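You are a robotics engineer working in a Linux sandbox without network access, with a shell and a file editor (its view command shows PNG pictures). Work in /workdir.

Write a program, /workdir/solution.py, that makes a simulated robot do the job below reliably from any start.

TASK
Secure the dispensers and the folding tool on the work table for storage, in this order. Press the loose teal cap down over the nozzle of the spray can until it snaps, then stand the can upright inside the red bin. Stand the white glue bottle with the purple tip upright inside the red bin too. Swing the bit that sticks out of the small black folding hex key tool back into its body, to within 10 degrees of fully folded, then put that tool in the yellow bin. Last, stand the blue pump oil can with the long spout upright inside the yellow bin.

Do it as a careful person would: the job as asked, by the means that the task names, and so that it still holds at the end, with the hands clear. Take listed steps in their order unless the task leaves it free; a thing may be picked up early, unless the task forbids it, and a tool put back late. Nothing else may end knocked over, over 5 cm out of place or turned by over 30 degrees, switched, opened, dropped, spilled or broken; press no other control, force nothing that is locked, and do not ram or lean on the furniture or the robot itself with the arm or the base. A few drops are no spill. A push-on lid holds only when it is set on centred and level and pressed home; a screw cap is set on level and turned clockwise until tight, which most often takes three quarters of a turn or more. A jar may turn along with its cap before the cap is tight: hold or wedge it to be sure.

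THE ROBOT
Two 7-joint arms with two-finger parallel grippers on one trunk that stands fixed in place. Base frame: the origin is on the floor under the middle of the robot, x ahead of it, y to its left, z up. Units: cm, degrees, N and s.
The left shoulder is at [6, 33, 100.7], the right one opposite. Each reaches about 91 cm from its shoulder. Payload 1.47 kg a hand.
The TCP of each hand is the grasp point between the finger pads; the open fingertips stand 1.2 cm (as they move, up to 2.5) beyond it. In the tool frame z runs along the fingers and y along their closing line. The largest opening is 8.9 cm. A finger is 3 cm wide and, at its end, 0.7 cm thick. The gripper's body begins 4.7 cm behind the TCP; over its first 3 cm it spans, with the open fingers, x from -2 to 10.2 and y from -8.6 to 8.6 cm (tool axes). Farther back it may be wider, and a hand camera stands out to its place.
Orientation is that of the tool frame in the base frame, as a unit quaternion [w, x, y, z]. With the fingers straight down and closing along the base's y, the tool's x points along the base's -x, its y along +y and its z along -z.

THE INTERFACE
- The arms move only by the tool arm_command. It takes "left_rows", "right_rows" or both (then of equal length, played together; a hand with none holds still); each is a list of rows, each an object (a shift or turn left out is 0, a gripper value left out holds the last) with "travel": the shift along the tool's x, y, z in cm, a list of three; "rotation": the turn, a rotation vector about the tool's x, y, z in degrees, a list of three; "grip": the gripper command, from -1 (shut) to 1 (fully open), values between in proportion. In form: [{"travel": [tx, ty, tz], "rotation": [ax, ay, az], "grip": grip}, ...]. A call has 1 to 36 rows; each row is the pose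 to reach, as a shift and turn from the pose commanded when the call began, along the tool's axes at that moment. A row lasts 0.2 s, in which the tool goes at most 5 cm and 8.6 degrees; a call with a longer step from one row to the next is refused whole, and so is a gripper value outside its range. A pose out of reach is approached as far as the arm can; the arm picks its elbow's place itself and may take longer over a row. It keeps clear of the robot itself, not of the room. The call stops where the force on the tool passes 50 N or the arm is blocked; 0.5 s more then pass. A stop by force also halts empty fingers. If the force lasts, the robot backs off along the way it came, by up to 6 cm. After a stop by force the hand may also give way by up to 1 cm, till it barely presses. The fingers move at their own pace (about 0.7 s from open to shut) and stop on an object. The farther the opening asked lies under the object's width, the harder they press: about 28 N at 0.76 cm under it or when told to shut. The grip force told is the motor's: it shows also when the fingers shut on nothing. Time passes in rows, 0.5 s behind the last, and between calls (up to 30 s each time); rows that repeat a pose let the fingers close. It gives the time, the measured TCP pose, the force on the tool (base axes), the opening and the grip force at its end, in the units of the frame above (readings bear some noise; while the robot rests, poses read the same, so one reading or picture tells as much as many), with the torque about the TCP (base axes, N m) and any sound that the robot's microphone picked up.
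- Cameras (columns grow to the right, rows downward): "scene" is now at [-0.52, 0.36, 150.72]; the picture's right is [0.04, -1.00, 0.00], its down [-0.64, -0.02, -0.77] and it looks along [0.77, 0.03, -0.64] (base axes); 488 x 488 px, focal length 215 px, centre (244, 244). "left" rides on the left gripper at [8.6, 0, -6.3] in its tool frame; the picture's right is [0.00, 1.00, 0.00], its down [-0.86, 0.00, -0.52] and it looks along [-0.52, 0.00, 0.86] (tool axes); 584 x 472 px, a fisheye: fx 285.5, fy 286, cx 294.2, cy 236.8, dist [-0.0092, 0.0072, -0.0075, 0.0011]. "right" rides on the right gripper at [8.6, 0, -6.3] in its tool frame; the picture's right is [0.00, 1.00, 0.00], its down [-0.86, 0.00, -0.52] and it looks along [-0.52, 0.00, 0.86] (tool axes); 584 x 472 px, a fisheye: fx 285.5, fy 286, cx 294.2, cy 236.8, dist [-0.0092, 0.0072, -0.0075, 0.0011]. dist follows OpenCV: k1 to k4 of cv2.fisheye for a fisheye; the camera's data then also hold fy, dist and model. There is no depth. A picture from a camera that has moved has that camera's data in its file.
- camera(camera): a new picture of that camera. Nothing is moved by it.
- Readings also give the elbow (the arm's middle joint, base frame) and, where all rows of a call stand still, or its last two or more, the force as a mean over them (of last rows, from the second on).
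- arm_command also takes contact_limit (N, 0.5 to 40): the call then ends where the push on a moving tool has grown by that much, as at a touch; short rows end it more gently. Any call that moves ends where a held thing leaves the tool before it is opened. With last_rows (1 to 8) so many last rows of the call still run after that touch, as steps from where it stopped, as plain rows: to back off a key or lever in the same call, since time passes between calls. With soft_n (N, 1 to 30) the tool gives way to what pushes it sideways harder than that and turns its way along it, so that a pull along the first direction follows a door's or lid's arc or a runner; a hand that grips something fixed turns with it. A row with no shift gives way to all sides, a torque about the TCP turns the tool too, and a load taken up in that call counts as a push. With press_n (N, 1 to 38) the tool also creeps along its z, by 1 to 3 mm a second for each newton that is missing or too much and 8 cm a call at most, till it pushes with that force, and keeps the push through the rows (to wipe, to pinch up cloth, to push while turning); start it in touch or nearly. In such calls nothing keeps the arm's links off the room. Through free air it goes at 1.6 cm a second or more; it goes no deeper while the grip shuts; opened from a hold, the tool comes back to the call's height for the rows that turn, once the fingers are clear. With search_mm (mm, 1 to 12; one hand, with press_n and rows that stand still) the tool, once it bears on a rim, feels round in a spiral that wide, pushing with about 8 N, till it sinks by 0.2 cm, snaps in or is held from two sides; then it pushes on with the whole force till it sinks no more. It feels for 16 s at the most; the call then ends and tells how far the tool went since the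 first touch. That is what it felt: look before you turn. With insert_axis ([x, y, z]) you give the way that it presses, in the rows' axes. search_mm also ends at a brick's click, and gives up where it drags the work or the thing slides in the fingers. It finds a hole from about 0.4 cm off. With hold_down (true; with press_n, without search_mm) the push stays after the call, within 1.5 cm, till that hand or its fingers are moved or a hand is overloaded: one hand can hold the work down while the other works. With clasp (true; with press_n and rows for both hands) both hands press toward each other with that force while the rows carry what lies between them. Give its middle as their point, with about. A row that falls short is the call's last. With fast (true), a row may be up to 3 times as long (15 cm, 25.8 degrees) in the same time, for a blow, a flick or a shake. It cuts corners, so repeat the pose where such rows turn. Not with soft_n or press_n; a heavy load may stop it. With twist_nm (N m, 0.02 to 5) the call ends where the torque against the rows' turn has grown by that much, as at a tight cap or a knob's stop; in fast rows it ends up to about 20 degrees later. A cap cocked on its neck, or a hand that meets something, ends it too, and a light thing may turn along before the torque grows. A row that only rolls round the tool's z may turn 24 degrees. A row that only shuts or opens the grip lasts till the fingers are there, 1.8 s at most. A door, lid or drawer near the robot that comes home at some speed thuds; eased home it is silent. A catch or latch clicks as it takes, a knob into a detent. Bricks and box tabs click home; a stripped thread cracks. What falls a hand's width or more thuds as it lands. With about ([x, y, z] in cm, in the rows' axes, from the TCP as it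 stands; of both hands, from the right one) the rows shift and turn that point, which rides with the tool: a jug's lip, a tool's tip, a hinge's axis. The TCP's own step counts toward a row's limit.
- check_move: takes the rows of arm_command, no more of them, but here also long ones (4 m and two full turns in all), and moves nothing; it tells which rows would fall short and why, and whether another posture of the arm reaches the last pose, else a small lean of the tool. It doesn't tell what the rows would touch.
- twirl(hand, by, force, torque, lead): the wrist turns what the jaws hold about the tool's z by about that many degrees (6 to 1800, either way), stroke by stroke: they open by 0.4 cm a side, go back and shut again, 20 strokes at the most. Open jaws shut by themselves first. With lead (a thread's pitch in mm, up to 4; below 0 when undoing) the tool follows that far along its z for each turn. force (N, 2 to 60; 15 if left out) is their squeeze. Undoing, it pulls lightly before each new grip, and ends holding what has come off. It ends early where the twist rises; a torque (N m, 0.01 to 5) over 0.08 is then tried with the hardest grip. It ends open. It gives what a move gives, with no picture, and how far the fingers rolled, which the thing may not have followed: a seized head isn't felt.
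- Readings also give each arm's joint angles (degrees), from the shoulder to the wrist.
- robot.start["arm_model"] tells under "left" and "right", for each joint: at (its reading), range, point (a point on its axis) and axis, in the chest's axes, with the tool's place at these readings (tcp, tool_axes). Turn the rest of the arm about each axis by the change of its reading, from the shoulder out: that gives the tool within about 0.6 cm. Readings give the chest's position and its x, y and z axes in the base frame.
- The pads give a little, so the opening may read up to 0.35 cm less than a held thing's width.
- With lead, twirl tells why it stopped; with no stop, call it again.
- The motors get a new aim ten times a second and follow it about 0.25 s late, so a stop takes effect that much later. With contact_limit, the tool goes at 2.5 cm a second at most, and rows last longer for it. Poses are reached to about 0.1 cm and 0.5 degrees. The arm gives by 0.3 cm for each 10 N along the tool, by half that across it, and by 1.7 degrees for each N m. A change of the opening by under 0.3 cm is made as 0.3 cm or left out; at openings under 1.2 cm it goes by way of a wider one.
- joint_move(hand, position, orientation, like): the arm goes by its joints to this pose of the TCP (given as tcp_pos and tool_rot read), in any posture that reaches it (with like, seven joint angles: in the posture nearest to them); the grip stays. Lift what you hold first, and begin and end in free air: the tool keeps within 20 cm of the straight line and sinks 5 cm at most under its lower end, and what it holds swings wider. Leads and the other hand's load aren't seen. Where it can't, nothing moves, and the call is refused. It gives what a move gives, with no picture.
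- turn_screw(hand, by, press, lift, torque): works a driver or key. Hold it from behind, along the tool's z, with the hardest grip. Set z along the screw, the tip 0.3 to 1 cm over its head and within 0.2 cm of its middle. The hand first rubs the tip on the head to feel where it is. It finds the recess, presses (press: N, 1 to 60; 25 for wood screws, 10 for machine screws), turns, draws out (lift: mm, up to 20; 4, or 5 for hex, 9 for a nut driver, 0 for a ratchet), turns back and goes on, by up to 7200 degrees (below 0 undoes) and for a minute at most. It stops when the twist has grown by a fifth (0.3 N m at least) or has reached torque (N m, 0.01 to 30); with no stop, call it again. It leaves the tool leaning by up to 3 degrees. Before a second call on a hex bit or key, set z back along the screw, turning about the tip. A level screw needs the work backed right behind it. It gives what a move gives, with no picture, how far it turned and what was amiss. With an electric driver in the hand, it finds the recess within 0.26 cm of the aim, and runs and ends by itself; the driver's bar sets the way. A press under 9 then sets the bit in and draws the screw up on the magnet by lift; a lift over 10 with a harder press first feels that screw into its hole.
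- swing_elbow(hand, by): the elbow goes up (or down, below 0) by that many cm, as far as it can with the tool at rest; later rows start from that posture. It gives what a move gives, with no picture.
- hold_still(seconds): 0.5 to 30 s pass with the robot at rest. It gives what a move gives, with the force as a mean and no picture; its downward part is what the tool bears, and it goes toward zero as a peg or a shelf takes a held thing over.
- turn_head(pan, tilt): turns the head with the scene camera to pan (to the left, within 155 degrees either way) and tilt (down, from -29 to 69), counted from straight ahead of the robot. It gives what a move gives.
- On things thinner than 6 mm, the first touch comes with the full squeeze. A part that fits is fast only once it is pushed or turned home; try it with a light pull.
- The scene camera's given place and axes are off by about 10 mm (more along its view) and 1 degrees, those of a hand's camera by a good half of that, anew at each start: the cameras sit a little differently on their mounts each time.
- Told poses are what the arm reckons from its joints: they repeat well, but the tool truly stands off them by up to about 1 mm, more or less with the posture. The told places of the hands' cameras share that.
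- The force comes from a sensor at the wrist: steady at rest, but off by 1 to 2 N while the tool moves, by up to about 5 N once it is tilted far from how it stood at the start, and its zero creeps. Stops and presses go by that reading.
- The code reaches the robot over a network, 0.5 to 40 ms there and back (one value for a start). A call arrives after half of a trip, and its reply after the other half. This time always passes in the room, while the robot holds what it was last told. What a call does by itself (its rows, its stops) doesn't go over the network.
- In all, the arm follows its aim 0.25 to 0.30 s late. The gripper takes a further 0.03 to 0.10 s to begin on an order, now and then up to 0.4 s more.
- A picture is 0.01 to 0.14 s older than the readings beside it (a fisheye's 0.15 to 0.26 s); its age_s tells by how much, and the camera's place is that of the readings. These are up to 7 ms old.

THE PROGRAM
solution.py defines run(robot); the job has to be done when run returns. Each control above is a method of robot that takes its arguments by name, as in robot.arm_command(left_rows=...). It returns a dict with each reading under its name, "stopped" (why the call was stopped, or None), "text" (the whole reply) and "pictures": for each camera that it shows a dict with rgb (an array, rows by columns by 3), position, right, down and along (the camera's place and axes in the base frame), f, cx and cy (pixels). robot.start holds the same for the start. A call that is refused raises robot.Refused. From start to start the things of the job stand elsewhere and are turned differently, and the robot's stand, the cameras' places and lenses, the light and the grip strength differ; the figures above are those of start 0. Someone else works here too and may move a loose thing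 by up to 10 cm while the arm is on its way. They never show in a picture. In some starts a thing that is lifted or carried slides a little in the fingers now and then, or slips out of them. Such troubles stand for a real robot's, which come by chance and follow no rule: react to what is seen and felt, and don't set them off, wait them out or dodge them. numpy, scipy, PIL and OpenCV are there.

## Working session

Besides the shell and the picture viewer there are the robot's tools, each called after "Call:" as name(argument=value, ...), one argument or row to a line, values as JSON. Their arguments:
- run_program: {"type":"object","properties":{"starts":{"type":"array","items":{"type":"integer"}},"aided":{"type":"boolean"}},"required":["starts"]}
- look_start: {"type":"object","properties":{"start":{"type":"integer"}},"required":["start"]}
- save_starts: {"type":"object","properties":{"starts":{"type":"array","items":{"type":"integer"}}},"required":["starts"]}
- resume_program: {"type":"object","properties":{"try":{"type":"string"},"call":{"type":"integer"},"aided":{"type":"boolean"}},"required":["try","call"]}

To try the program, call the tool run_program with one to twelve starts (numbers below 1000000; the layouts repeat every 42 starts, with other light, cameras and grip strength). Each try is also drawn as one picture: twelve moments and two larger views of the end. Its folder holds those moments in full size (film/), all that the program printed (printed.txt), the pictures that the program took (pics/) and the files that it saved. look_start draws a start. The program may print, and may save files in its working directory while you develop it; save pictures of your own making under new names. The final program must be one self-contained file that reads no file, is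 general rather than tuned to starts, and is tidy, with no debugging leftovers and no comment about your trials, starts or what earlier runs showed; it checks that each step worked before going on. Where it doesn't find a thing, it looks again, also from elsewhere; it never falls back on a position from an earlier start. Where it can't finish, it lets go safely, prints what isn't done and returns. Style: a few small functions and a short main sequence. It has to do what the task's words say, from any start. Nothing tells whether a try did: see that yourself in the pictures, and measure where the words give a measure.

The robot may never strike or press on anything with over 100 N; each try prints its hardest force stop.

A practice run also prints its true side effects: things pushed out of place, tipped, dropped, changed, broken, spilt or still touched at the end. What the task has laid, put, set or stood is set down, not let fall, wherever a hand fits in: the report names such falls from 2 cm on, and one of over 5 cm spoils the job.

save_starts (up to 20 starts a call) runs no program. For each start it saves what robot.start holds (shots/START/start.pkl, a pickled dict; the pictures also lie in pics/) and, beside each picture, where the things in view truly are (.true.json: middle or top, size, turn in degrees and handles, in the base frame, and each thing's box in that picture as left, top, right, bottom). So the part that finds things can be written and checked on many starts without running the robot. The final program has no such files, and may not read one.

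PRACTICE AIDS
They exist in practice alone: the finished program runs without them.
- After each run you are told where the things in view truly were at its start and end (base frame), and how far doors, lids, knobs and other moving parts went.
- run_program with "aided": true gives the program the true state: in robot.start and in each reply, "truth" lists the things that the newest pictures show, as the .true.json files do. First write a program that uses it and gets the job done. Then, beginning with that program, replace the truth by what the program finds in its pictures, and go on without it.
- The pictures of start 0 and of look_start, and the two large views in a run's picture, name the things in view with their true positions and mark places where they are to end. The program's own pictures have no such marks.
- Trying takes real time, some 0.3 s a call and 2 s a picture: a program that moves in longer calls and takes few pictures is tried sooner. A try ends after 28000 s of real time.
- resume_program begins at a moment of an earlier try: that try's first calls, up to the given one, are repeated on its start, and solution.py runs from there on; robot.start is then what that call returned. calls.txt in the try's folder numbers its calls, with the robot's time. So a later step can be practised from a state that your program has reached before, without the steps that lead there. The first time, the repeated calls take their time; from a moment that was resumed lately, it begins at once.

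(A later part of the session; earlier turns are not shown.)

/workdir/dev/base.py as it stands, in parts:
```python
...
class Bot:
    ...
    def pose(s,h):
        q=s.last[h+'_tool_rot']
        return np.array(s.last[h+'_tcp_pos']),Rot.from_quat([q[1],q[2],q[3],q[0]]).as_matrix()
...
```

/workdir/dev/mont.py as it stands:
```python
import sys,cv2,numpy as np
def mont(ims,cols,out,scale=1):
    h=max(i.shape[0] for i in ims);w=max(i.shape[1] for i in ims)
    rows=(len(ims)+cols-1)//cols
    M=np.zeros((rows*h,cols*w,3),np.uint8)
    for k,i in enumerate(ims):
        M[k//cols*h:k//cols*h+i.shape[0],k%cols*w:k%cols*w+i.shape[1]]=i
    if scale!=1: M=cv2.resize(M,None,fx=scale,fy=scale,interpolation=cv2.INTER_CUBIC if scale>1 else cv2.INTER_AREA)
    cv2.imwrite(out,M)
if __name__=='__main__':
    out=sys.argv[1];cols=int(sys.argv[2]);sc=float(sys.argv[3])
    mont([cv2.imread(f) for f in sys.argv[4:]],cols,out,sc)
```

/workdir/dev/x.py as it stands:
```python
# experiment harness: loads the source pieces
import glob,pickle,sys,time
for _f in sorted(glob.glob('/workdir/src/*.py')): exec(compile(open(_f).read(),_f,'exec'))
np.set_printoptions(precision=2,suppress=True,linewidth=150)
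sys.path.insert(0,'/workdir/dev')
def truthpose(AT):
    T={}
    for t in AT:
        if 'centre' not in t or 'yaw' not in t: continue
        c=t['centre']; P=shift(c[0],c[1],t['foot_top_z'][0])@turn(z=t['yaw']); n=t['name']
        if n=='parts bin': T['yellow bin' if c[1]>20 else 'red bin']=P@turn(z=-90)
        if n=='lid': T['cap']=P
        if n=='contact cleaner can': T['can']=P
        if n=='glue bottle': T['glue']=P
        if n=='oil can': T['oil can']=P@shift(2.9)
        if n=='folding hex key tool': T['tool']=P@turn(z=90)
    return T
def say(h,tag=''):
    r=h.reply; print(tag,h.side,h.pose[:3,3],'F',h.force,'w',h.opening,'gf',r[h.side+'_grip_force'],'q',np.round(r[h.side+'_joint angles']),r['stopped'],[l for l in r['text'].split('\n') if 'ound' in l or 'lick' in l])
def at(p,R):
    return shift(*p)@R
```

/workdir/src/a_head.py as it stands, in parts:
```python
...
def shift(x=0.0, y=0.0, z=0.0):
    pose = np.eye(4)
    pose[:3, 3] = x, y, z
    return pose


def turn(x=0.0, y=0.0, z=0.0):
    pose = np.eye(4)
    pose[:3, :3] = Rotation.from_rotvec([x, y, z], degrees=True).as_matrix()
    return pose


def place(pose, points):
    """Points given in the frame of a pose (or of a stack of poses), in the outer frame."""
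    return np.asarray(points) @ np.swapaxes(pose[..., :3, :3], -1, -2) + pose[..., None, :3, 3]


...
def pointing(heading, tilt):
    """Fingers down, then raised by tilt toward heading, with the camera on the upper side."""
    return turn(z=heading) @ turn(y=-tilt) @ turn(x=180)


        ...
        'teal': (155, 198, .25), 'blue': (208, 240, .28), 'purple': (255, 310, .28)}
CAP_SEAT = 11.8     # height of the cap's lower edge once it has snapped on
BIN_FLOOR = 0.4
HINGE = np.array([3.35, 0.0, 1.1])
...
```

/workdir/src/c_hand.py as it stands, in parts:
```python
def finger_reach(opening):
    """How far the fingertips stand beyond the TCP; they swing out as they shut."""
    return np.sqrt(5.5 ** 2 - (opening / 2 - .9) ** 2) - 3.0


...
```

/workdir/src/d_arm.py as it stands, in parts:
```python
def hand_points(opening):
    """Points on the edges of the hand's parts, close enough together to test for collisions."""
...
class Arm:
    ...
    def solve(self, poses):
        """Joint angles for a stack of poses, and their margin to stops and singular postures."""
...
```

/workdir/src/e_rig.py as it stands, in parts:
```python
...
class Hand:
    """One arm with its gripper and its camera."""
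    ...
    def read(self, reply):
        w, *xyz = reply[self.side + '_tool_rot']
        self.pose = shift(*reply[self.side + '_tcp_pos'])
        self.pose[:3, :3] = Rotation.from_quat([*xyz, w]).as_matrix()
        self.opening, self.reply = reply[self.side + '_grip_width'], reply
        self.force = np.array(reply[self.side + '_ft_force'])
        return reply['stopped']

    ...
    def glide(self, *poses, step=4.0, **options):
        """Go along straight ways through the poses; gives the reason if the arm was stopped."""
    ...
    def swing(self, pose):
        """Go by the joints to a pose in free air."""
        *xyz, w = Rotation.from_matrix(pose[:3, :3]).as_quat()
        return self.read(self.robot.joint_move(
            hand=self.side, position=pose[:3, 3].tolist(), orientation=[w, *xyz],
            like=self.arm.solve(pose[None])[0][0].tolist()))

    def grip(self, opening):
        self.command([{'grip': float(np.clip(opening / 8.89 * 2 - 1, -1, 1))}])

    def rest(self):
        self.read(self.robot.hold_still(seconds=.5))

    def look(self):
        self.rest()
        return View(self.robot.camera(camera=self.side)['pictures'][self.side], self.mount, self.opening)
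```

Call:
run_program(
  starts=[1],
  aided=true,
)

```text
start 1: the program ran to its end; ended at 51 s after 39 calls; force stops 0; side effects: contact cleaner can was let fall 3 cm into its place; picture: runs/010_start1/film.png
truly, at the start (base frame, cm): contact cleaner can middle [52.3, 4.5, 79.6], turned 19.0 degrees; parts bin top [55.5, -14.3, 71.9], turned 98.0 degrees; glue bottle middle [50.0, -35.5, 80.2], turned -84.0 degrees; folding hex key tool middle [65.1, 10.7, 72.6], turned -23.0 degrees; parts bin middle [55.6, 39.3, 77.7], turned 123.0 degrees; oil can middle [52.4, -55.2, 80.8], turned 89.0 degrees; parts bin top [55.6, 39.3, 71.9], turned 123.0 degrees; lid middle [52.0, 18.0, 73.8], turned 90.0 degrees; parts bin middle [55.5, -14.3, 77.7], turned 98.0 degrees
truly, at the end (base frame, cm): contact cleaner can middle [52.3, 4.5, 79.6], turned 19.0 degrees; parts bin top [55.5, -14.3, 71.9], turned 98.0 degrees; glue bottle middle [50.0, -35.5, 80.2], turned -84.0 degrees; fold-out cross-head bit middle [67.3, 15.5, 72.5], turned to 178.0 degrees (shut 0.0, open 180.0); folding hex key tool middle [65.1, 10.7, 72.6], turned -23.0 degrees; parts bin middle [55.6, 39.3, 77.7], turned 123.0 degrees; oil can middle [52.4, -55.2, 80.8], turned 89.0 degrees; parts bin top [55.6, 39.3, 71.9], turned 123.0 degrees; lid middle [52.3, 4.4, 86.9], turned 90.0 degrees; four millimetre hex key middle [63.4, 9.2, 72.7], turned to 0.0 degrees (shut 0.0, open 180.0); five millimetre hex key middle [64.0, 8.9, 72.7], turned to 0.0 degrees (shut 0.0, open 180.0); six millimetre hex key middle [64.8, 8.6, 72.7], turned to 0.0 degrees (shut 0.0, open 180.0); parts bin middle [55.5, -14.3, 77.7], turned 98.0 degrees; spare nozzle wheel middle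 [47.1, -13.5, 72.4], turned 98.0 degrees; spare nozzle wheel middle [48.6, -18.8, 72.4], turned 98.0 degrees; black hand vacuum plug middle [79.5, 10.0, 73.4], turned -25.0 degrees
truly, parts that move: fold-out cross-head bit turns from 0 (shut) to 180 (open) degrees: 178 at the start, 178 to 178 on the way, 178 at the end; four millimetre hex key turns from 0 (shut) to 180 (open) degrees: 0 at the start, 0 to 0 on the way, 0 at the end; five millimetre hex key turns from 0 (shut) to 180 (open) degrees: 0 at the start, 0 to 0 on the way, 0 at the end; six millimetre hex key turns from 0 (shut) to 180 (open) degrees: 0 at the start, 0 to 0 on the way, 0 at the end; two millimetre hex key turns from 0 (shut) to 180 (open) degrees: 0 at the start, 0 to 0 on the way, 0 at the end; three millimetre hex key turns from 0 (shut) to 180 (open) degrees: 0 at the start, 0 to 0 on the way, 0 at the end
4.44 89.58] F [ 0.1 -1.1  1.2] w 6.61 gf 27.8 q [ 24.  18.   9. 106.  -3.  56. -56.] stopped in row 19 (left hand): the force on the tool changed by as much as was asked; the commanded pose now lies on the row's line, as far along as the tool got []
time_s: 32.8
left_tcp_pos: [52.31, 4.44, 89.58]
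left_tool_rot: [-0.001, -0.707, 0.707, -0.001]
left_ft_force: [0.1, -1.1, 1.2]
left_ft_torque: [-0.08, -0.01, 0.0]
left_grip_width: 6.61
left_grip_force: 27.8
left_joint angles: [23.5, 18.1, 8.9, 106.0, -3.1, 56.0, -56.3]
left_elbow: [18.6, 26.61, 126.88]
right_tcp_pos: [45.0, -33.05, 112.0]
right_tool_rot: [0.0, 0.991, 0.002, 0.131]
right_ft_force: [0.1, -0.4, 0.2]
right_ft_torque: [0.07, 0.02, 0.02]
right_grip_width: 8.89
right_grip_force: 0.0
right_joint angles: [1.0, -28.8, -0.8, 123.4, -0.4, 70.3, 0.1]
right_elbow: [-3.5, -33.2, 128.91]
left joints allow a turn about the tool's z of: [150.0, -240.0]
chest position: [-0.01, -0.0, 100.71]
chest axes: [[1.0, 0.0, 0.0], [0.0, 1.0, 0.0], [0.0, 0.0, 1.0]]
head pan, tilt: [2.3, 56.4]
stopped in row 19 (left hand): the force on the tool changed by as much as was asked; the commanded pose now lies on the row's line, as far along as the tool got
press left [52.35  4.25 86.3 ] F [-5.3  0.5 20.4] w 6.61 gf 28.6 q [ 24.  21.   9. 108.  -4.  51. -56.] None []
time_s: 40.5
left_tcp_pos: [52.35, 4.25, 86.3]
left_tool_rot: [-0.001, -0.705, 0.709, -0.003]
left_ft_force: [-5.3, 0.5, 20.4]
left_ft_torque: [0.03, 0.24, 0.0]
left_grip_width: 6.61
left_grip_force: 28.6
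left_joint angles: [23.5, 21.0, 9.0, 107.8, -3.8, 51.3, -56.0]
left_elbow: [19.7, 26.1, 126.19]
right_tcp_pos: [44.95, -33.04, 112.03]
right_tool_rot: [0.0, 0.991, 0.002, 0.131]
right_ft_force: [0.1, -0.5, 0.0]
right_ft_torque: [0.07, 0.01, 0.02]
right_grip_width: 8.89
right_grip_force: 0.0
right_joint angles: [1.0, -28.8, -0.8, 123.4, -0.4, 70.3, 0.1]
right_elbow: [-3.5, -33.2, 128.91]
left joints allow a turn about the tool's z of: [150.0, -270.0]
chest position: [-0.05, -0.0, 100.71]
chest axes: [[1.0, 0.0, 0.0005], [0.0, 1.0, 0.0], [-0.0005, 0.0, 1.0]]
head pan, tilt: [2.3, 56.4]
heard: snap
pull left [52.26  4.86 90.21] F [-0.1 -0.2  0. ] w 6.61 gf 28.4 q [ 23.  18.   9. 105.  -4.  58. -56.] None []
set left [52.3   4.5  86.42] F [ 0.3 -0.1  0.5] w 6.61 gf 27.8 q [ 23.  21.   9. 108.  -4.  52. -55.] stopped in row 15 (left hand): the force on the tool changed by as much as was asked; the commanded pose now lies on the row's line, as far along as the tool got []
```

```bash
cd /workdir; cat runs/010_start1/printed.txt | head -12; cat runs/010_start1/calls.txt | cut -c1-150; ls runs/010_start1/pics; python dev/mont.py dev/m.png 3 0.7 runs/010_start1/pics/0{03,04,05,06,07,08,09,10,11}_left.png
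```

```text
 left [ 44.99  32.99 112.02] F [-0.3 -0.1  0.4] w 8.89 gf 0.0 q [  1. -29.  -1. 123.  -0.  71.   0.] None []
 right [ 45.05 -32.94 111.98] F [ 0.2 -0.4  0. ] w 8.89 gf 0.0 q [  1. -29.  -1. 123.  -0.  70.   0.] None []
{'can': array([52.3,  4.5, 71.5]), 'glue': array([ 50. , -35.5,  71.5]), 'tool': array([65.1, 10.7, 71.4]), 'yellow bin': array([55.6, 39.3, 71.5]), 'oil can': array([ 52.45, -52.3 ,  71.5 ]), 'cap': array([52. , 18. , 71.5]), 'red bin': array([ 55.5, -14.3,  71.5])}
 left [51.97 17.93 98.72] F [ 0.   0.1 -0.1] w 8.89 gf 0.0 q [ 17.   2.   1. 111.   0.  67. -72.] None []
down left [52.11 18.08 76.38] F [0.  0.3 0.1] w 8.89 gf 0.1 q [ 16.  22.   2. 125.  -1.  32. -71.] stopped in row 2 (left hand): the force on the tool changed by as much as was asked; the commanded pose now lies on the row's line, as far along as the tool got []
grip left [52.12 18.02 76.58] F [-0.1  0.4  2.9] w 5.92 gf 26.7 q [ 16.  22.   2. 126.  -1.  32. -71.] None []
up left [51.95 17.93 94.57] F [ 0.  -0.1 -0.1] w 5.92 gf 27.1 q [ 16.   4.   3. 116.  -1.  60. -71.] None []
touch left [52.31  4.44 89.58] F [ 0.1 -1.1  1.2] w 6.61 gf 27.8 q [ 24.  18.   9. 106.  -3.  56. -56.] stopped in row 19 (left hand): the force on the tool changed by as much as was asked; the commanded pose now lies on the row's line, as far along as the tool got []
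time_s: 32.8
left_tcp_pos: [52.31, 4.44, 89.58]
left_tool_rot: [-0.001, -0.707, 0.707, -0.001]
left_ft_force: [0.1, -1.1, 1.2]
1 0.9 s arm_command
2 4.4 s joint_move
3 5.4 s hold_still
4 5.4 s camera
5 6.3 s arm_command
6 9.8 s joint_move
7 10.8 s hold_still
8 10.8 s camera
9 11.8 s hold_still
10 13.9 s joint_move
11 15.0 s hold_still
12 15.0 s camera
13 16.5 s arm_command
14 17.5 s hold_still
15 17.5 s camera
16 20.6 s arm_command
17 22.3 s arm_command
18 23.4 s hold_still
19 23.4 s camera
20 25.0 s arm_command
21 26.0 s hold_still
22 26.1 s camera
23 27.4 s arm_command
24 28.4 s hold_still
25 28.4 s camera
26 32.8 s arm_command
27 33.8 s hold_still
28 33.8 s camera
29 40.5 s arm_command
30 41.6 s hold_still
31 41.6 s camera
32 42.5 s arm_command
33 43.5 s hold_still
34 43.5 s camera
35 47.1 s arm_command
36 48.2 s arm_command
37 49.5 s arm_command
38 50.6 s hold_still
39 50.6 s camera
000_left.json
000_left.png
000_right.json
000_right.png
000_scene.json
000_scene.png
005_left.json
005_left.png
010_right.json
010_right.png
014_left.json
014_left.png
018_left.json
018_left.png
023_left.json
023_left.png
026_left.json
026_left.png
030_left.json
030_left.png
034_left.json
034_left.png
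038_left.json
038_left.png
041_left.json
041_left.png
047_left.json
047_left.png[ WARN:0@0.007] global loadsave.cpp:275 findDecoder imread_('runs/010_start1/pics/003_left.png'): can't open/read file: check file path/integrity
[ WARN:0@0.007] global loadsave.cpp:275 findDecoder imread_('runs/010_start1/pics/004_left.png'): can't open/read file: check file path/integrity
[ WARN:0@0.016] global loadsave.cpp:275 findDecoder imread_('runs/010_start1/pics/006_left.png'): can't open/read file: check file path/integrity
[ WARN:0@0.016] global loadsave.cpp:275 findDecoder imread_('runs/010_start1/pics/007_left.png'): can't open/read file: check file path/integrity
[ WARN:0@0.016] global loadsave.cpp:275 findDecoder imread_('runs/010_start1/pics/008_left.png'): can't open/read file: check file path/integrity
[ WARN:0@0.016] global loadsave.cpp:275 findDecoder imread_('runs/010_start1/pics/009_left.png'): can't open/read file: check file path/integrity
[ WARN:0@0.016] global loadsave.cpp:275 findDecoder imread_('runs/010_start1/pics/010_left.png'): can't open/read file: check file path/integrity
[ WARN:0@0.016] global loadsave.cpp:275 findDecoder imread_('runs/010_start1/pics/011_left.png'): can't open/read file: check file path/integrity
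Traceback (most recent call last):
  File "/workdir/dev/mont.py", line 12, in <module>
    mont([cv2.imread(f) for f in sys.argv[4:]],cols,out,sc)
    ~~~~^^^^^^^^^^^^^^^^^^^^^^^^^^^^^^^^^^^^^^^^^^^^^^^^^^^
  File "/workdir/dev/mont.py", line 3, in mont
    h=max(i.shape[0] for i in ims);w=max(i.shape[1] for i in ims)
  File "/workdir/dev/mont.py", line 3, in <genexpr>
    h=max(i.shape[0] for i in ims);w=max(i.shape[1] for i in ims)
          ^^^^^^^
AttributeError: 'NoneType' object has no attribute 'shape'
```

View /workdir/dev/m.png

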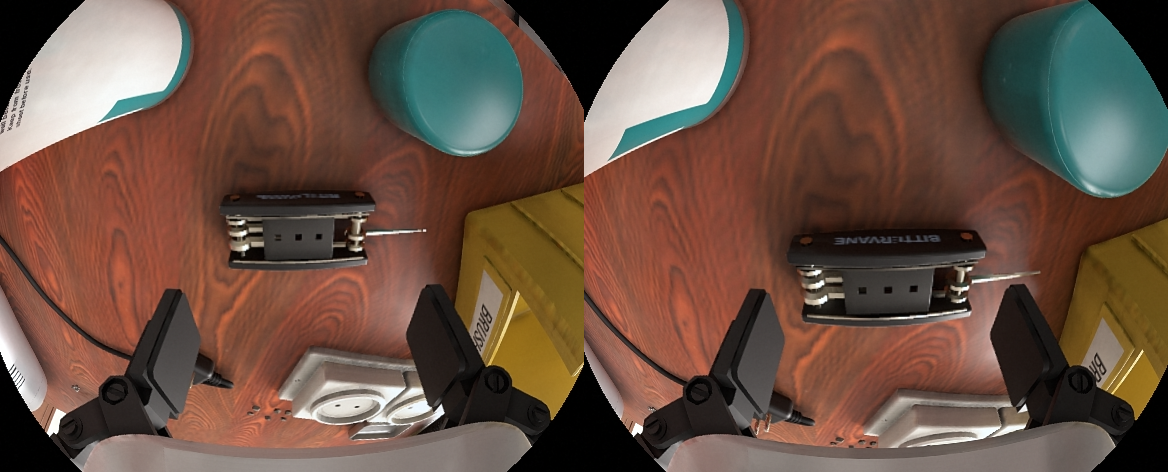

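```bash
cd /workdir; python dev/mont.py dev/m.png 3 0.7 runs/010_start1/pics/0{14,18,23,26,30,34,38,41,47}_left.png
```

```text
(no output)
```

View /workdir/dev/m.png

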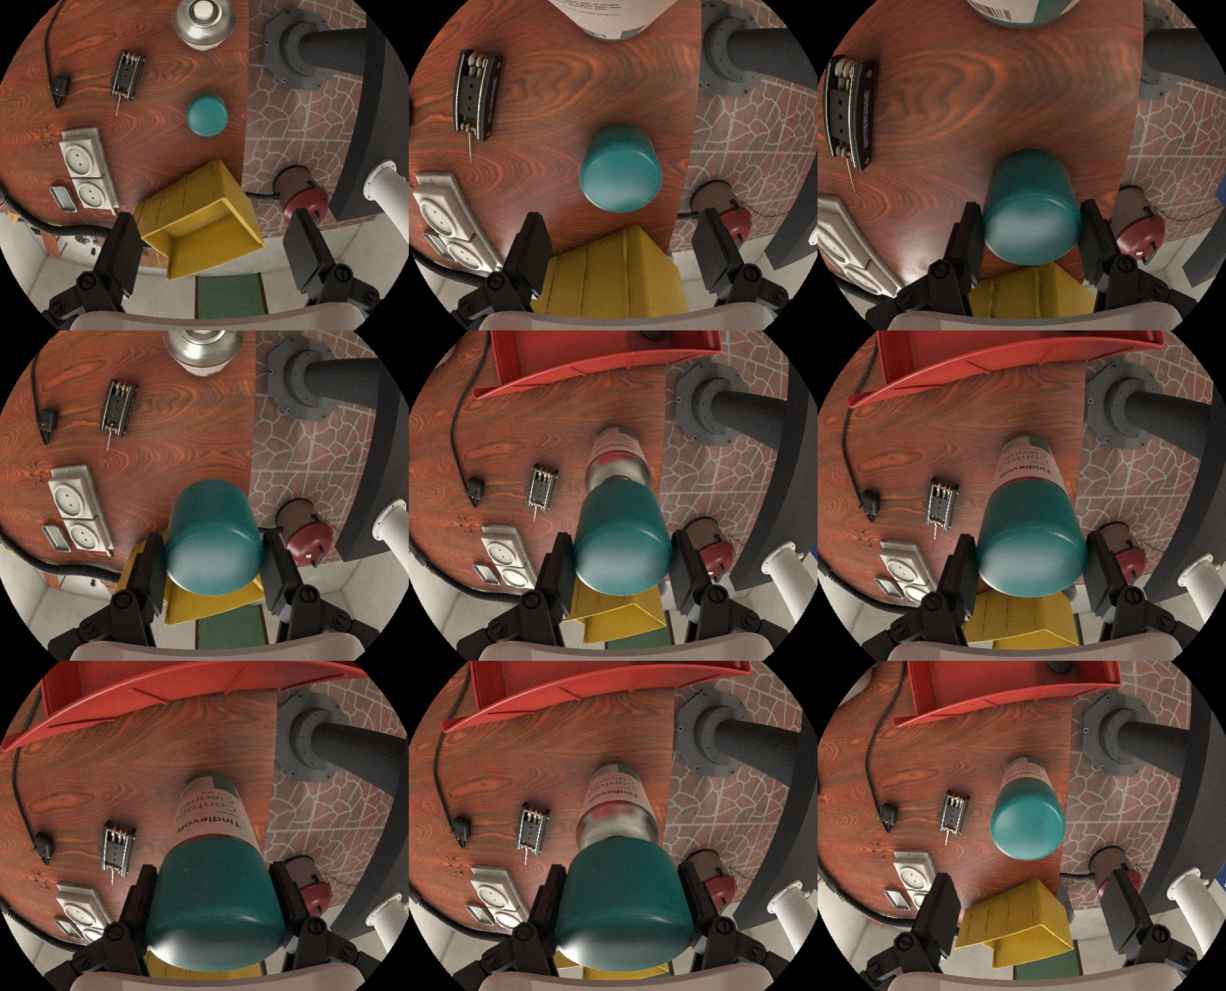

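```bash
cd /workdir; cat >> dev/x.py <<'E'
def boot(robot):
    L,R=Hand(robot,'left'),Hand(robot,'right'); AT=list(robot.start.get('truth',[]))
    for h,sg in ((L,1),(R,-1)):
        h.glide(shift(z=max(0,112-h.pose[2,3]))@h.pose)
        h.swing(shift(45,sg*33,112)@pointing(0,15))
        h.rest(); AT+=robot.camera(camera=h.side).get('truth',[])+h.reply.get('truth',[])
    h.rest(); AT+=h.reply.get('truth',[])
    return L,R,truthpose(AT)
def tell(h,*names):
    h.look(); h.rest()
    for t in h.reply.get('truth',[]):
        if any(n in t['name'] for n in names): print('   T',t['name'],t.get('centre'),t.get('yaw'),t.get('tilt'),t.get('foot_top_z'),{k:v for k,v in t.items() if k not in('name','centre','yaw','tilt','foot_top_z','box','size','handles')})
def say(h,tag=''):
    r=h.reply; print(tag,h.side[0],h.pose[:3,3],'F',h.force,'w',h.opening,'gf',r[h.side+'_grip_force'],(r['stopped'] or '')[:60].replace('stopped in ',''),[l for l in r['text'].split('\n') if 'heard' in l] or '')
E
cat > solution.py <<'E'
exec(open('/workdir/dev/x.py').read())
def run(robot):
    L,R,T=boot(robot)
    cap,can=T['cap'][:3,3],T['can'][:3,3]
    O=pointing(0,0)
    g=at(cap+[0,0,3.2],O)
    L.swing(shift(z=24)@g)
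    L.glide(shift(z=3)@g)
    L.glide(g,contact_limit=6,step=1); say(L,'down')
    L.grip(6.2); say(L,'grip'); 
    L.glide(shift(z=20)@g); say(L,'up'); tell(L,'lid')
    t=at(can+[0,0,3.2+11.8],O)
    L.glide(shift(z=6)@t)
    L.glide(shift(z=-.5)@t,contact_limit=2,step=.3); say(L,'touch'); tell(L,'lid','can')
    L.grip(8.5); L.glide(shift(z=10)@t); L.grip(0); tell(L,'lid','can')
    L.glide(at(can+[0,0,18],O),contact_limit=2,step=.3); say(L,'touch top'); 
    for k in range(9):
        L.glide(shift(z=-.3)@L.pose,step=.1); say(L,'press')
        if L.force[2]>32: break
    tell(L,'lid','can')
    L.glide(shift(z=5)@L.pose); L.grip(8.8); tell(L,'lid','can')
    g=at(can+[0,0,13.2],O)
    L.glide(g,contact_limit=4,step=1); say(L,'down')
    L.grip(0); say(L,'grip'); tell(L,'lid','can')
    L.glide(shift(z=1.5)@g,step=.5); say(L,'up'); tell(L,'lid','can')
    L.glide(shift(z=-.5)@g,contact_limit=4,step=.3); say(L,'set')
    L.grip(9); L.glide(shift(z=4)@L.pose)
    g=at(can+[0,0,16],O)
    L.glide(g,contact_limit=4,step=1); say(L,'down')
    L.grip(0); say(L,'grip'); tell(L,'lid','can')
    L.glide(shift(z=1.5)@g,step=.5); say(L,'up'); tell(L,'lid','can')
    L.glide(shift(z=10)@g); say(L,'up'); tell(L,'lid','can')
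    L.glide(shift(z=1.5)@g);
    L.glide(shift(z=-.5)@g,contact_limit=4,step=.3); say(L,'set')
    L.grip(9); L.glide(shift(z=10)@L.pose); L.look()
E
```

```text
(no output)
```

Call:
run_program(
  starts=[1],
  aided=true,
)

```text
start 1: the program ran to its end; ended at 88 s after 76 calls; force stops 0; side effects: none; picture: runs/011_start1/film.png
truly, at the start (base frame, cm): contact cleaner can middle [52.3, 4.5, 79.6], turned 19.0 degrees; parts bin top [55.5, -14.3, 71.9], turned 98.0 degrees; glue bottle middle [50.0, -35.5, 80.2], turned -84.0 degrees; folding hex key tool middle [65.1, 10.7, 72.6], turned -23.0 degrees; parts bin middle [55.6, 39.3, 77.7], turned 123.0 degrees; oil can middle [52.4, -55.2, 80.8], turned 89.0 degrees; parts bin top [55.6, 39.3, 71.9], turned 123.0 degrees; lid middle [52.0, 18.0, 73.8], turned 90.0 degrees; parts bin middle [55.5, -14.3, 77.7], turned 98.0 degrees
truly, at the end (base frame, cm): contact cleaner can middle [52.1, 4.5, 79.6], turned 18.0 degrees; parts bin top [55.5, -14.3, 71.9], turned 98.0 degrees; glue bottle middle [50.0, -35.5, 80.2], turned -84.0 degrees; fold-out cross-head bit middle [67.3, 15.5, 72.5], turned to 178.0 degrees (shut 0.0, open 180.0); folding hex key tool middle [65.1, 10.7, 72.6], turned -23.0 degrees; parts bin middle [55.6, 39.3, 77.7], turned 123.0 degrees; oil can middle [52.4, -55.2, 80.8], turned 89.0 degrees; parts bin top [55.6, 39.3, 71.9], turned 123.0 degrees; lid middle [52.1, 4.5, 86.8], turned 89.0 degrees; four millimetre hex key middle [63.4, 9.2, 72.7], turned to 0.0 degrees (shut 0.0, open 180.0); five millimetre hex key middle [64.0, 8.9, 72.7], turned to 0.0 degrees (shut 0.0, open 180.0); six millimetre hex key middle [64.8, 8.6, 72.7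], turned to 0.0 degrees (shut 0.0, open 180.0); parts bin middle [55.5, -14.3, 77.7], turned 98.0 degrees; two millimetre hex key middle [65.1, 13.0, 72.6], turned to 0.0 degrees (shut 0.0, open 180.0); three millimetre hex key middle [66.8, 12.3, 72.6], turned to 0.0 degrees (shut 0.0, open 180.0); spare nozzle wheel middle [47.1, -13.5, 72.4], turned 98.0 degrees
truly, parts that move: fold-out cross-head bit turns from 0 (shut) to 180 (open) degrees: 178 at the start, 178 to 178 on the way, 178 at the end; four millimetre hex key turns from 0 (shut) to 180 (open) degrees: 0 at the start, 0 to 0 on the way, 0 at the end; five millimetre hex key turns from 0 (shut) to 180 (open) degrees: 0 at the start, 0 to 0 on the way, 0 at the end; six millimetre hex key turns from 0 (shut) to 180 (open) degrees: 0 at the start, 0 to 0 on the way, 0 at the end; two millimetre hex key turns from 0 (shut) to 180 (open) degrees: 0 at the start, 0 to 0 on the way, 0 at the end; three millimetre hex key turns from 0 (shut) to 180 (open) degrees: 0 at the start, 0 to 0 on the way, 0 at the end
84.6, 89.2] {}
touch top l [52.28  4.48 91.59] F [0.1 0.3 0.8] w 0.0 gf 21.9 row 19 (left hand): the force on the tool changed 
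press l [52.31  4.45 91.57] F [-0.8  0.9  5.1] w 0.0 gf 22.1  
press l [52.35  4.45 91.55] F [-1.6  1.2  9. ] w 0.0 gf 21.6  
press l [52.36  4.45 91.46] F [-2.5  1.8 12.5] w 0.0 gf 21.9  ['heard: snap']
press l [52.41  4.42 91.46] F [-3.5  2.2 16.3] w 0.0 gf 21.7  
press l [52.46  4.35 91.46] F [-3.7  3.  20.6] w 0.0 gf 21.5  
press l [52.49  4.35 91.46] F [-5.1  3.  24.8] w 0.0 gf 22.2  
press l [52.6   4.27 91.47] F [-6.   3.6 29.4] w 0.0 gf 22.1  
press l [52.6   4.26 91.47] F [-6.7  4.2 33.2] w 0.0 gf 21.9  
   T contact cleaner can [52.4, 4.3, 79.6] 19.0 1 [71.5, 87.8] {}
   T oil can [52.4, -55.2, 80.8] 89.0 0 [71.5, 90.1] {}
   T lid [52.4, 4.2, 86.8] 90.0 1 [84.5, 89.2] {}
   T contact cleaner can [52.3, 4.4, 79.6] 19.0 0 [71.5, 87.6] {}
   T oil can [52.4, -55.2, 80.8] 89.0 0 [71.5, 90.1] {}
   T lid [52.3, 4.4, 86.8] 90.0 0 [84.5, 89.1] {}
down l [52.27  4.52 84.63] F [0.1 0.1 0.3] w 8.79 gf 0.0  
grip l [52.29  4.45 84.87] F [-0.5 -0.5  3.3] w 6.83 gf 26.9  
   T contact cleaner can [52.3, 4.4, 79.6] 19.0 0 [71.5, 87.7] {}
   T oil can [52.4, -55.2, 80.8] 89.0 0 [71.5, 90.1] {}
   T lid [52.3, 4.4, 86.8] 90.0 0 [84.5, 89.1] {}
up l [52.3   4.58 85.98] F [ 0.   0.2 -2.6] w 6.61 gf 23.4  
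   T contact cleaner can [52.3, 4.5, 80.5] 19.0 0 [72.5, 88.6] {}
   T oil can [52.4, -55.2, 80.8] 89.0 0 [71.5, 90.1] {}
   T lid [52.3, 4.5, 87.8] 90.0 0 [85.5, 90.0] {}
set l [52.32  4.56 85.05] F [ 0.2  0.3 -2.2] w 6.61 gf 23.7 row 6 (left hand): the force on the tool changed  
down l [52.38  4.55 87.49] F [0.1 0.1 0.4] w 8.86 gf 0.1  
grip l [52.37  4.51 87.52] F [ 0.1 -0.5  0.5] w 6.61 gf 28.1  
   T contact cleaner can [52.3, 4.5, 79.6] 19.0 0 [71.5, 87.7] {}
   T oil can [52.4, -55.2, 80.8] 89.0 0 [71.5, 90.1] {}
   T lid [52.3, 4.5, 86.8] 90.0 0 [84.5, 89.1] {}
up l [52.37  4.53 88.95] F [ 0.   0.  -2.9] w 6.61 gf 27.8  
   T contact cleaner can [52.2, 4.5, 81.1] 18.0 1 [72.9, 89.2] {}
   T oil can [52.4, -55.2, 80.8] 89.0 0 [71.5, 90.1] {}
   T lid [52.3, 4.5, 88.3] 90.0 1 [85.9, 90.6] {}
up l [52.29  4.5  97.49] F [ 0.   0.1 -2.9] w 6.61 gf 28.0  
   T contact cleaner can [52.2, 4.5, 89.6] 18.0 1 [81.5, 97.7] {}
   T oil can [52.4, -55.2, 80.8] 89.0 0 [71.5, 90.1] {}
   T lid [52.2, 4.5, 96.8] 90.0 1 [94.5, 99.1] {}
set l [52.23  4.56 87.53] F [ 0.1  0.  -2.2] w 6.61 gf 27.7 row 8 (left hand): the force on the tool changed
```

```bash
cd /workdir; head -12 runs/011_start1/printed.txt | cut -c1-200; sed -i 's/^CAP_SEAT = 11.8 /CAP_SEAT = 13.0 /' src/a_head.py; cat > dev/t_fold.py <<'E'
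exec(open('/workdir/dev/x.py').read())
st=pickle.load(open('shots/1/start.pkl','rb'))
print(st['arm_model']['left']['range'])
AL,AR=Arm(st,'left'),Arm(st,'right')
def pusher(u,w,rise,flip):
    return shift(*HINGE)@shift(u,0,w)@turn(y=rise-90)@turn(z=180*flip)@shift(z=-finger_reach(0))
SW=[(3.2,3.4,25),(3.2,0,25),(2.3,-2.3,30),(0,-3.2,40),(-3.6,-2.7,60),(-3.6,-1,60)]
from scipy.spatial import cKDTree
def clear(A,wa,B,wb):
    return cKDTree(place(A,hand_points(wa))).query(place(B,hand_points(wb)))[0].min()
for flip in (0,1):
    P=np.array([pusher(*s,flip) for s in SW]); print('flip',flip,'x_p',P[0][:3,0],'z_p',P[0][:3,2])
    for hd in (0,180):
      for tilt in (-20,0,20,40):
        G=shift(.7,0,2.7)@pointing(hd,tilt)
        t0=time.time()
        Fs=[(p,a,b,c) for p in [(45,0,105),(52,0,105)] for a in range(-150,-29,20) for b in range(30,100,15) for c in range(0,360,30)]
        F=np.array([shift(*p)@pointing(a,b)@turn(z=c)@np.linalg.inv(G) for p,a,b,c in Fs])
        ql,ml=AL.solve(F@G); q0,m0=AR.solve(F@P[0]); q1,m1=AR.solve(F@P[-1])
        m=np.min([ml,m0,m1],0); k=np.argmax(m)
        print('  hd',hd,'tilt',tilt,'clear',np.round([clear(G,4.1,p,0) for p in P],1),Fs[k],round(m[k]),(m>10).sum(),np.round(ql[k]),np.round(q0[k]),np.round(q1[k]),round(time.time()-t0,1))
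E
python dev/t_fold.py
```

```text
down l [52.15 17.85 74.75] F [0.1 0.1 0. ] w 8.89 gf 0.0  
grip l [52.14 17.82 74.76] F [ 0.  -0.1  0.6] w 6.4 gf 5.0  
up l [51.89 18.1  94.62] F [ 0.2 -0.1 -0.5] w 6.4 gf 4.6  
   T lid [51.8, 18.0, 93.7] 90.0 0 [91.4, 96.0] {}
touch l [52.29  4.45 87.86] F [ 0.4 -0.3  0.7] w 6.61 gf 9.9 row 17 (left hand): the force on the tool changed 
   T contact cleaner can [52.2, 4.4, 79.6] 19.0 0 [71.5, 87.6] {}
   T oil can [52.4, -55.2, 80.8] 89.0 0 [71.5, 90.1] {}
   T lid [52.2, 4.4, 86.9] 90.0 0 [84.6, 89.2] {}
   T contact cleaner can [52.2, 4.4, 79.6] 19.0 0 [71.5, 87.6] {}
   T oil can [52.4, -55.2, 80.8] 89.0 0 [71.5, 90.1] {}
   T lid [52.2, 4.4, 86.9] 90.0 0 [84.6, 89.2] {}
touch top l [52.28  4.48 91.59] F [0.1 0.3 0.8] w 0.0 gf 21.9 row 19 (left hand): the force on the tool changed 
[[-175.0, 175.0], [-116.0, 118.0], [-175.0, 175.0], [-3.0, 181.0], [-175.0, 175.0], [-95.0, 178.0], [-175.0, 175.0]]
flip 0 x_p [0.42 0.   0.91] z_p [-0.91  0.    0.42]
  hd 0 tilt -20 clear [0.3 2.8 4.  3.2 1.5 0.8] ((45, 0, 105), -90, 45, 330) 33 85 [ 27.  -8.   0. 124.  52.  54. -62.] [ 13.  19.   0.  82.  52. 103. -87.] [   5.   19.    0.  115.   77.  102. -114.] 0.4
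  hd 0 tilt 0 clear [1.6 4.  4.  2.8 1.7 0.9] ((52, 0, 105), -110, 90, 330) 27 54 [  9.  26.   0. 102.  83.  99. -98.] [ 18.  27.   0.  63.  38.  96. -44.] [ 13.  -3.   0. 124.  75.  63. -81.] 0.4
  hd 0 tilt 20 clear [3.8 3.5 3.7 2.7 1.7 0.9] ((45, 0, 105), -70, 60, 330) 22 20 [ 33. -17.   0. 138.  83.  32. -73.] [  8.  34.   0.  76.  67. 117. -93.] [   6.   34.    0.  112.   87.  118. -115.] 0.4
  hd 0 tilt 40 clear [3.1 3.4 3.7 3.  1.4 0.9] ((52, 0, 105), -90, 90, 210) 12 2 [ 12.  12.   0. 122.  98.  82.  16.] [  3.  43.   0. 101.  96. 113.   7.] [ 10.  -1.   0. 128.  92.  73.  23.] 0.4
  hd 180 tilt -20 clear [3.8 3.5 3.7 2.7 1.7 0.9] ((45, 0, 105), -70, 60, 150) 22 18 [ 33. -17.   0. 138.  83.  32. 107.] [  8.  34.   0.  76.  67. 117. -93.] [   6.   34.    0.  112.   87.  118. -115.] 0.3
  hd 180 tilt 0 clear [3.9 4.  4.  2.8 1.7 0.9] ((52, 0, 105), -110, 90, 180) 27 50 [  9.  26.   0. 102.  83.  99.  52.] [ 30.   3.   0.  94.  17.  64. -45.] [  21.  -11.    0.  133.   79.   42. -105.] 0.4
  hd 180 tilt 20 clear [2.2 4.6 4.5 3.2 1.5 0.8] ((45, 0, 105), -90, 45, 150) 33 89 [ 27.  -8.   0. 124.  52.  54. 118.] [ 13.  19.   0.  82.  52. 103. -87.] [   5.   19.    0.  115.   77.  102. -114.] 0.3
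  hd 180 tilt 40 clear [0.  3.1 4.7 3.8 1.6 1.1] ((52, 0, 105), -90, 60, 180) 40 108 [ 18.   4.   0. 115.  70.  61.  71.] [ 32.  15.   0.  75.  13.  82. -59.] [  15.    0.    0.  114.   56.   64. -100.] 0.4
flip 1 x_p [-0.42  0.   -0.91] z_p [-0.91  0.    0.42]
  hd 0 tilt -20 clear [0.3 2.8 4.5 3.2 1.5 0.8] ((45, 0, 105), -90, 45, 330) 33 73 [ 27.  -8.   0. 124.  52.  54. -62.] [ 13.  19.   0.  82.  52. 103.  93.] [  5.  19.   0. 115.  77. 102.  66.] 0.4
  hd 0 tilt 0 clear [1.6 4.  4.  2.8 1.7 0.9] ((52, 0, 105), -110, 90, 330) 27 50 [  9.  26.   0. 102.  83.  99. -98.] [ 18.  27.   0.  63.  38.  96. 136.] [ 13.  -3.   0. 124.  75.  63.  99.] 0.4
  hd 0 tilt 20 clear [3.8 3.5 3.7 2.7 1.7 0.9] ((45, 0, 105), -70, 60, 330) 22 19 [ 33. -17.   0. 138.  83.  32. -73.] [  8.  34.   0.  76.  67. 117.  87.] [  6.  34.   0. 112.  87. 118.  65.] 0.4
  hd 0 tilt 40 clear [3.1 3.4 3.7 3.  1.4 0.9] ((45, 0, 105), -70, 60, 30) 12 1 [  33.  -17.    0.  138.   83.   32. -133.] [ -0.   4.   0. 133.  89. 101.  18.] [ 11.  47.   0. 105.  98. 130.   3.] 0.3
  hd 180 tilt -20 clear [3.8 3.5 3.7 2.7 1.7 0.9] ((45, 0, 105), -70, 60, 150) 22 18 [ 33. -17.   0. 138.  83.  32. 107.] [  8.  34.   0.  76.  67. 117.  87.] [  6.  34.   0. 112.  87. 118.  65.] 0.3
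  hd 180 tilt 0 clear [3.9 4.  4.  2.8 1.7 0.9] ((52, 0, 105), -110, 90, 180) 27 46 [  9.  26.   0. 102.  83.  99.  52.] [ 30.   3.   0.  94.  17.  64. 135.] [ 21. -11.   0. 133.  79.  42.  75.] 0.4
  hd 180 tilt 20 clear [2.2 4.6 4.5 3.2 1.5 0.8] ((45, 0, 105), -90, 45, 150) 33 77 [ 27.  -8.   0. 124.  52.  54. 118.] [ 13.  19.   0.  82.  52. 103.  93.] [  5.  19.   0. 115.  77. 102.  66.] 0.4
  hd 180 tilt 40 clear [0.  3.1 4.7 3.8 1.6 1.1] ((52, 0, 105), -90, 60, 180) 40 84 [ 18.   4.   0. 115.  70.  61.  71.] [ 32.  15.   0.  75.  13.  82. 121.] [ 15.   0.   0. 114.  56.  64.  80.] 0.3
```

```bash
cd /workdir; cat > solution.py <<'E'
exec(open('/workdir/dev/x.py').read())
def pusher(u,w,rise,flip=1):
    return shift(*HINGE)@shift(u,0,w)@turn(y=rise-90)@turn(z=180*flip)@shift(z=-finger_reach(0))
SW=[(3.2,3.4,25),(3.2,1.5,25),(3.2,0,25),(2.9,-1.3,27),(2.3,-2.3,30),(1.2,-3,35),(0,-3.2,40),(-1.8,-3.1,50),(-3.6,-2.7,60)]
def run(robot):
    L,R,T=boot(robot)
    G=shift(.7,0,2.8)@pointing(0,0); tool=T['tool']; tool[2,3]=71.5
    g=tool@G
    L.swing(shift(z=24)@g); L.grip(6.2)
    L.glide(shift(z=3)@g); L.look()
    L.glide(g,contact_limit=6,step=1); say(L,'down')
    L.grip(0); say(L,'grip'); G=np.linalg.inv(tool)@L.pose
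    L.glide(shift(z=30)@g); say(L,'up'); tell(L,'tool','bit')
    P=np.array([pusher(*s) for s in SW])
    Fs=[(p,a,b,c) for p in [(45,0,112),(52,0,112)] for a in range(-150,-29,20) for b in range(30,100,15) for c in range(0,360,30)]
    F=np.array([shift(*p)@pointing(a,b)@turn(z=c)@np.linalg.inv(G) for p,a,b,c in Fs])
    m=np.min([L.arm.solve(F@G)[1],R.arm.solve(F@P[0])[1],R.arm.solve(F@P[-1])[1]],0); k=np.argmax(m); print(Fs[k],m[k]); F=F[k]
    L.swing(F@G); say(L); R.grip(0)
    R.swing(F@shift(8,0,-6)@P[2]); R.look()
    R.glide(F@shift(5)@P[0]); R.glide(F@P[0]); R.look(); L.look()
    for p in P[1:]:
        R.glide(F@p,step=.6); say(R); tell(R,'bit')
    for k in range(8):
        R.glide(F@shift(z=.4+.25*k)@P[-1],step=.3); say(R,(np.linalg.inv(L.pose@np.linalg.inv(G))@R.pose@shift(z=2.43))[:3,3]-HINGE); print('   LF',np.array(R.reply['left_ft_force'])); tell(R,'bit')
        if np.linalg.norm(R.force)>12: break
    R.glide(F@shift(z=-5)@P[-1]); tell(R,'bit','tool'); L.look()
E
```

```text
(no output)
```

Call:
run_program(
  starts=[1],
  aided=true,
)

```text
start 1: the program ran to its end; ended at 98 s after 101 calls; force stops 0; side effects: multitool is still touched; picture: runs/012_start1/film.png
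truly, at the start (base frame, cm): contact cleaner can middle [52.3, 4.5, 79.6], turned 19.0 degrees; parts bin top [55.5, -14.3, 71.9], turned 98.0 degrees; glue bottle middle [50.0, -35.5, 80.2], turned -84.0 degrees; folding hex key tool middle [65.1, 10.7, 72.6], turned -23.0 degrees; parts bin middle [55.6, 39.3, 77.7], turned 123.0 degrees; oil can middle [52.4, -55.2, 80.8], turned 89.0 degrees; parts bin top [55.6, 39.3, 71.9], turned 123.0 degrees; lid middle [52.0, 18.0, 73.8], turned 90.0 degrees; parts bin middle [55.5, -14.3, 77.7], turned 98.0 degrees
truly, at the end (base frame, cm): contact cleaner can middle [52.3, 4.5, 79.6], turned 19.0 degrees; parts bin top [55.5, -14.3, 71.9], turned 98.0 degrees; glue bottle middle [50.0, -35.5, 80.2], turned -84.0 degrees; fold-out cross-head bit middle [52.5, -1.8, 111.7], turned to 0.0 degrees (shut 0.0, open 180.0); folding hex key tool middle [52.4, -1.2, 110.5], turned -160.0 degrees; parts bin middle [55.6, 39.3, 77.7], turned 123.0 degrees; oil can middle [52.4, -55.2, 80.8], turned 89.0 degrees; parts bin top [55.6, 39.3, 71.9], turned 123.0 degrees; two millimetre hex key middle [53.6, -1.8, 112.4], turned to 0.1 degrees (shut 0.0, open 180.0); three millimetre hex key middle [51.9, -2.5, 112.4], turned to 0.1 degrees (shut 0.0, open 180.0); five millimetre hex key middle [52.3, 0.0, 108.8], turned to 0.1 degrees (shut 0.0, open 180.0); six millimetre hex key middle [51.5, -0.3, 108.8], turned to 0.1 degrees (shut 0.0, open 180.0); four millimetre hex key middle [52.9, 0.2, 108.8], turned to 0.1 degrees (shut 0.0, open 180.0); parts bin middle [55.5, -14.3, 77.7], turned 98.0 degrees; lid middle [52.0, 18.0, 73.8], turned 90.0 degrees; hand vacuum cord middle [77.6, -17.5, 72.1]
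truly, parts that move: fold-out cross-head bit turns from 0 (shut) to 180 (open) degrees: 178 at the start, -0 to 178 on the way, 0 at the end; five millimetre hex key turns from 0 (shut) to 180 (open) degrees: 0 at the start, 0 to 0.1 on the way, 0.1 at the end; six millimetre hex key turns from 0 (shut) to 180 (open) degrees: 0 at the start, 0 to 0.1 on the way, 0.1 at the end; three millimetre hex key turns from 0 (shut) to 180 (open) degrees: 0 at the start, 0 to 0.1 on the way, 0.1 at the end; four millimetre hex key turns from 0 (shut) to 180 (open) degrees: 0 at the start, 0 to 0.1 on the way, 0.1 at the end; two millimetre hex key turns from 0 (shut) to 180 (open) degrees: 0 at the start, 0 to 0.1 on the way, 0.1 at the end
.14 109.14] F [ 0.2 -1.4  0. ] w 0.0 gf 23.1  
   LF [-1.  -0.1 -0.6]
   T fold-out cross-head bit [52.8, -2.8, 111.5] None None None {'moves': 'turns', 'axis': [-0.94, -0.34, 0.0], 'pivot': [52.8, -2.8, 113.4], 'now': 29.9, 'shut_open': [0.0, 180.0]}
[-3.56 -0.06 -2.01] r [ 53.76  -4.94 109.37] F [ 0.  -0.6  0.1] w 0.0 gf 22.8  
   LF [-0.7 -0.3 -0.9]
   T fold-out cross-head bit [52.7, -2.6, 111.5] None None None {'moves': 'turns', 'axis': [-0.94, -0.34, 0.0], 'pivot': [52.8, -2.8, 113.4], 'now': 24.4, 'shut_open': [0.0, 180.0]}
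[-3.6  -0.06 -1.75] r [ 53.69  -4.71 109.46] F [ 0.1 -0.9 -0.4] w 0.0 gf 22.8  
   LF [-1.2 -0.3 -0.2]
   T fold-out cross-head bit [52.7, -2.4, 111.5] None None None {'moves': 'turns', 'axis': [-0.94, -0.34, 0.0], 'pivot': [52.8, -2.8, 113.4], 'now': 18.7, 'shut_open': [0.0, 180.0]}
[-3.7   0.02 -1.55] r [ 53.68  -4.47 109.47] F [-0.3 -1.5  0.1] w 0.0 gf 22.6  
   LF [-0.4 -0.1 -0.8]
   T fold-out cross-head bit [52.6, -2.2, 111.5] None None None {'moves': 'turns', 'axis': [-0.94, -0.34, 0.0], 'pivot': [52.8, -2.8, 113.4], 'now': 14.8, 'shut_open': [0.0, 180.0]}
[-3.6  -0.09 -1.31] r [ 53.54  -4.35 109.68] F [-0.1 -0.9 -0.6] w 0.0 gf 23.0  
   LF [-0.7 -0.3 -0.2]
   T fold-out cross-head bit [52.6, -2.1, 111.6] None None None {'moves': 'turns', 'axis': [-0.94, -0.34, 0.0], 'pivot': [52.8, -2.7, 113.4], 'now': 9.7, 'shut_open': [0.0, 180.0]}
[-3.53  0.01 -0.94] r [ 53.52  -4.06 109.91] F [-0.7 -1.1 -0.5] w 0.0 gf 23.0  
   LF [ 0.   0.  -0.3]
   T fold-out cross-head bit [52.5, -1.8, 111.7] None None None {'moves': 'turns', 'axis': [-0.94, -0.34, 0.0], 'pivot': [52.8, -2.8, 113.4], 'now': 0.8, 'shut_open': [0.0, 180.0]}
[-3.64 -0.06 -0.9 ] r [ 53.42  -4.   109.85] F [ 0.9 -1.5 -0.6] w 0.0 gf 22.8  
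   LF [-1.4  0.6  0. ]
   T fold-out cross-head bit [52.5, -1.7, 111.8] None None None {'moves': 'turns', 'axis': [-0.94, -0.34, 0.0], 'pivot': [52.8, -2.7, 113.5], 'now': -0.0, 'shut_open': [0.0, 180.0]}
[-3.59  0.01 -0.72] r [ 53.44  -3.85 109.99] F [ 1.1 -4.5 -0.9] w 0.0 gf 21.8  
   LF [-1.4  3.3  2.5]
   T fold-out cross-head bit [52.5, -1.6, 111.9] None None None {'moves': 'turns', 'axis': [-0.94, -0.34, 0.0], 'pivot': [52.8, -2.6, 113.6], 'now': -0.0, 'shut_open': [0.0, 180.0]}
   T fold-out cross-head bit [52.5, -1.8, 111.7] None None None {'moves': 'turns', 'axis': [-0.94, -0.34, 0.0], 'pivot': [52.8, -2.8, 113.4], 'now': 0.0, 'shut_open': [0.0, 180.0]}
   T folding hex key tool [52.4, -1.2, 110.5] -160.0 59 [106.5, 114.6] {}
```

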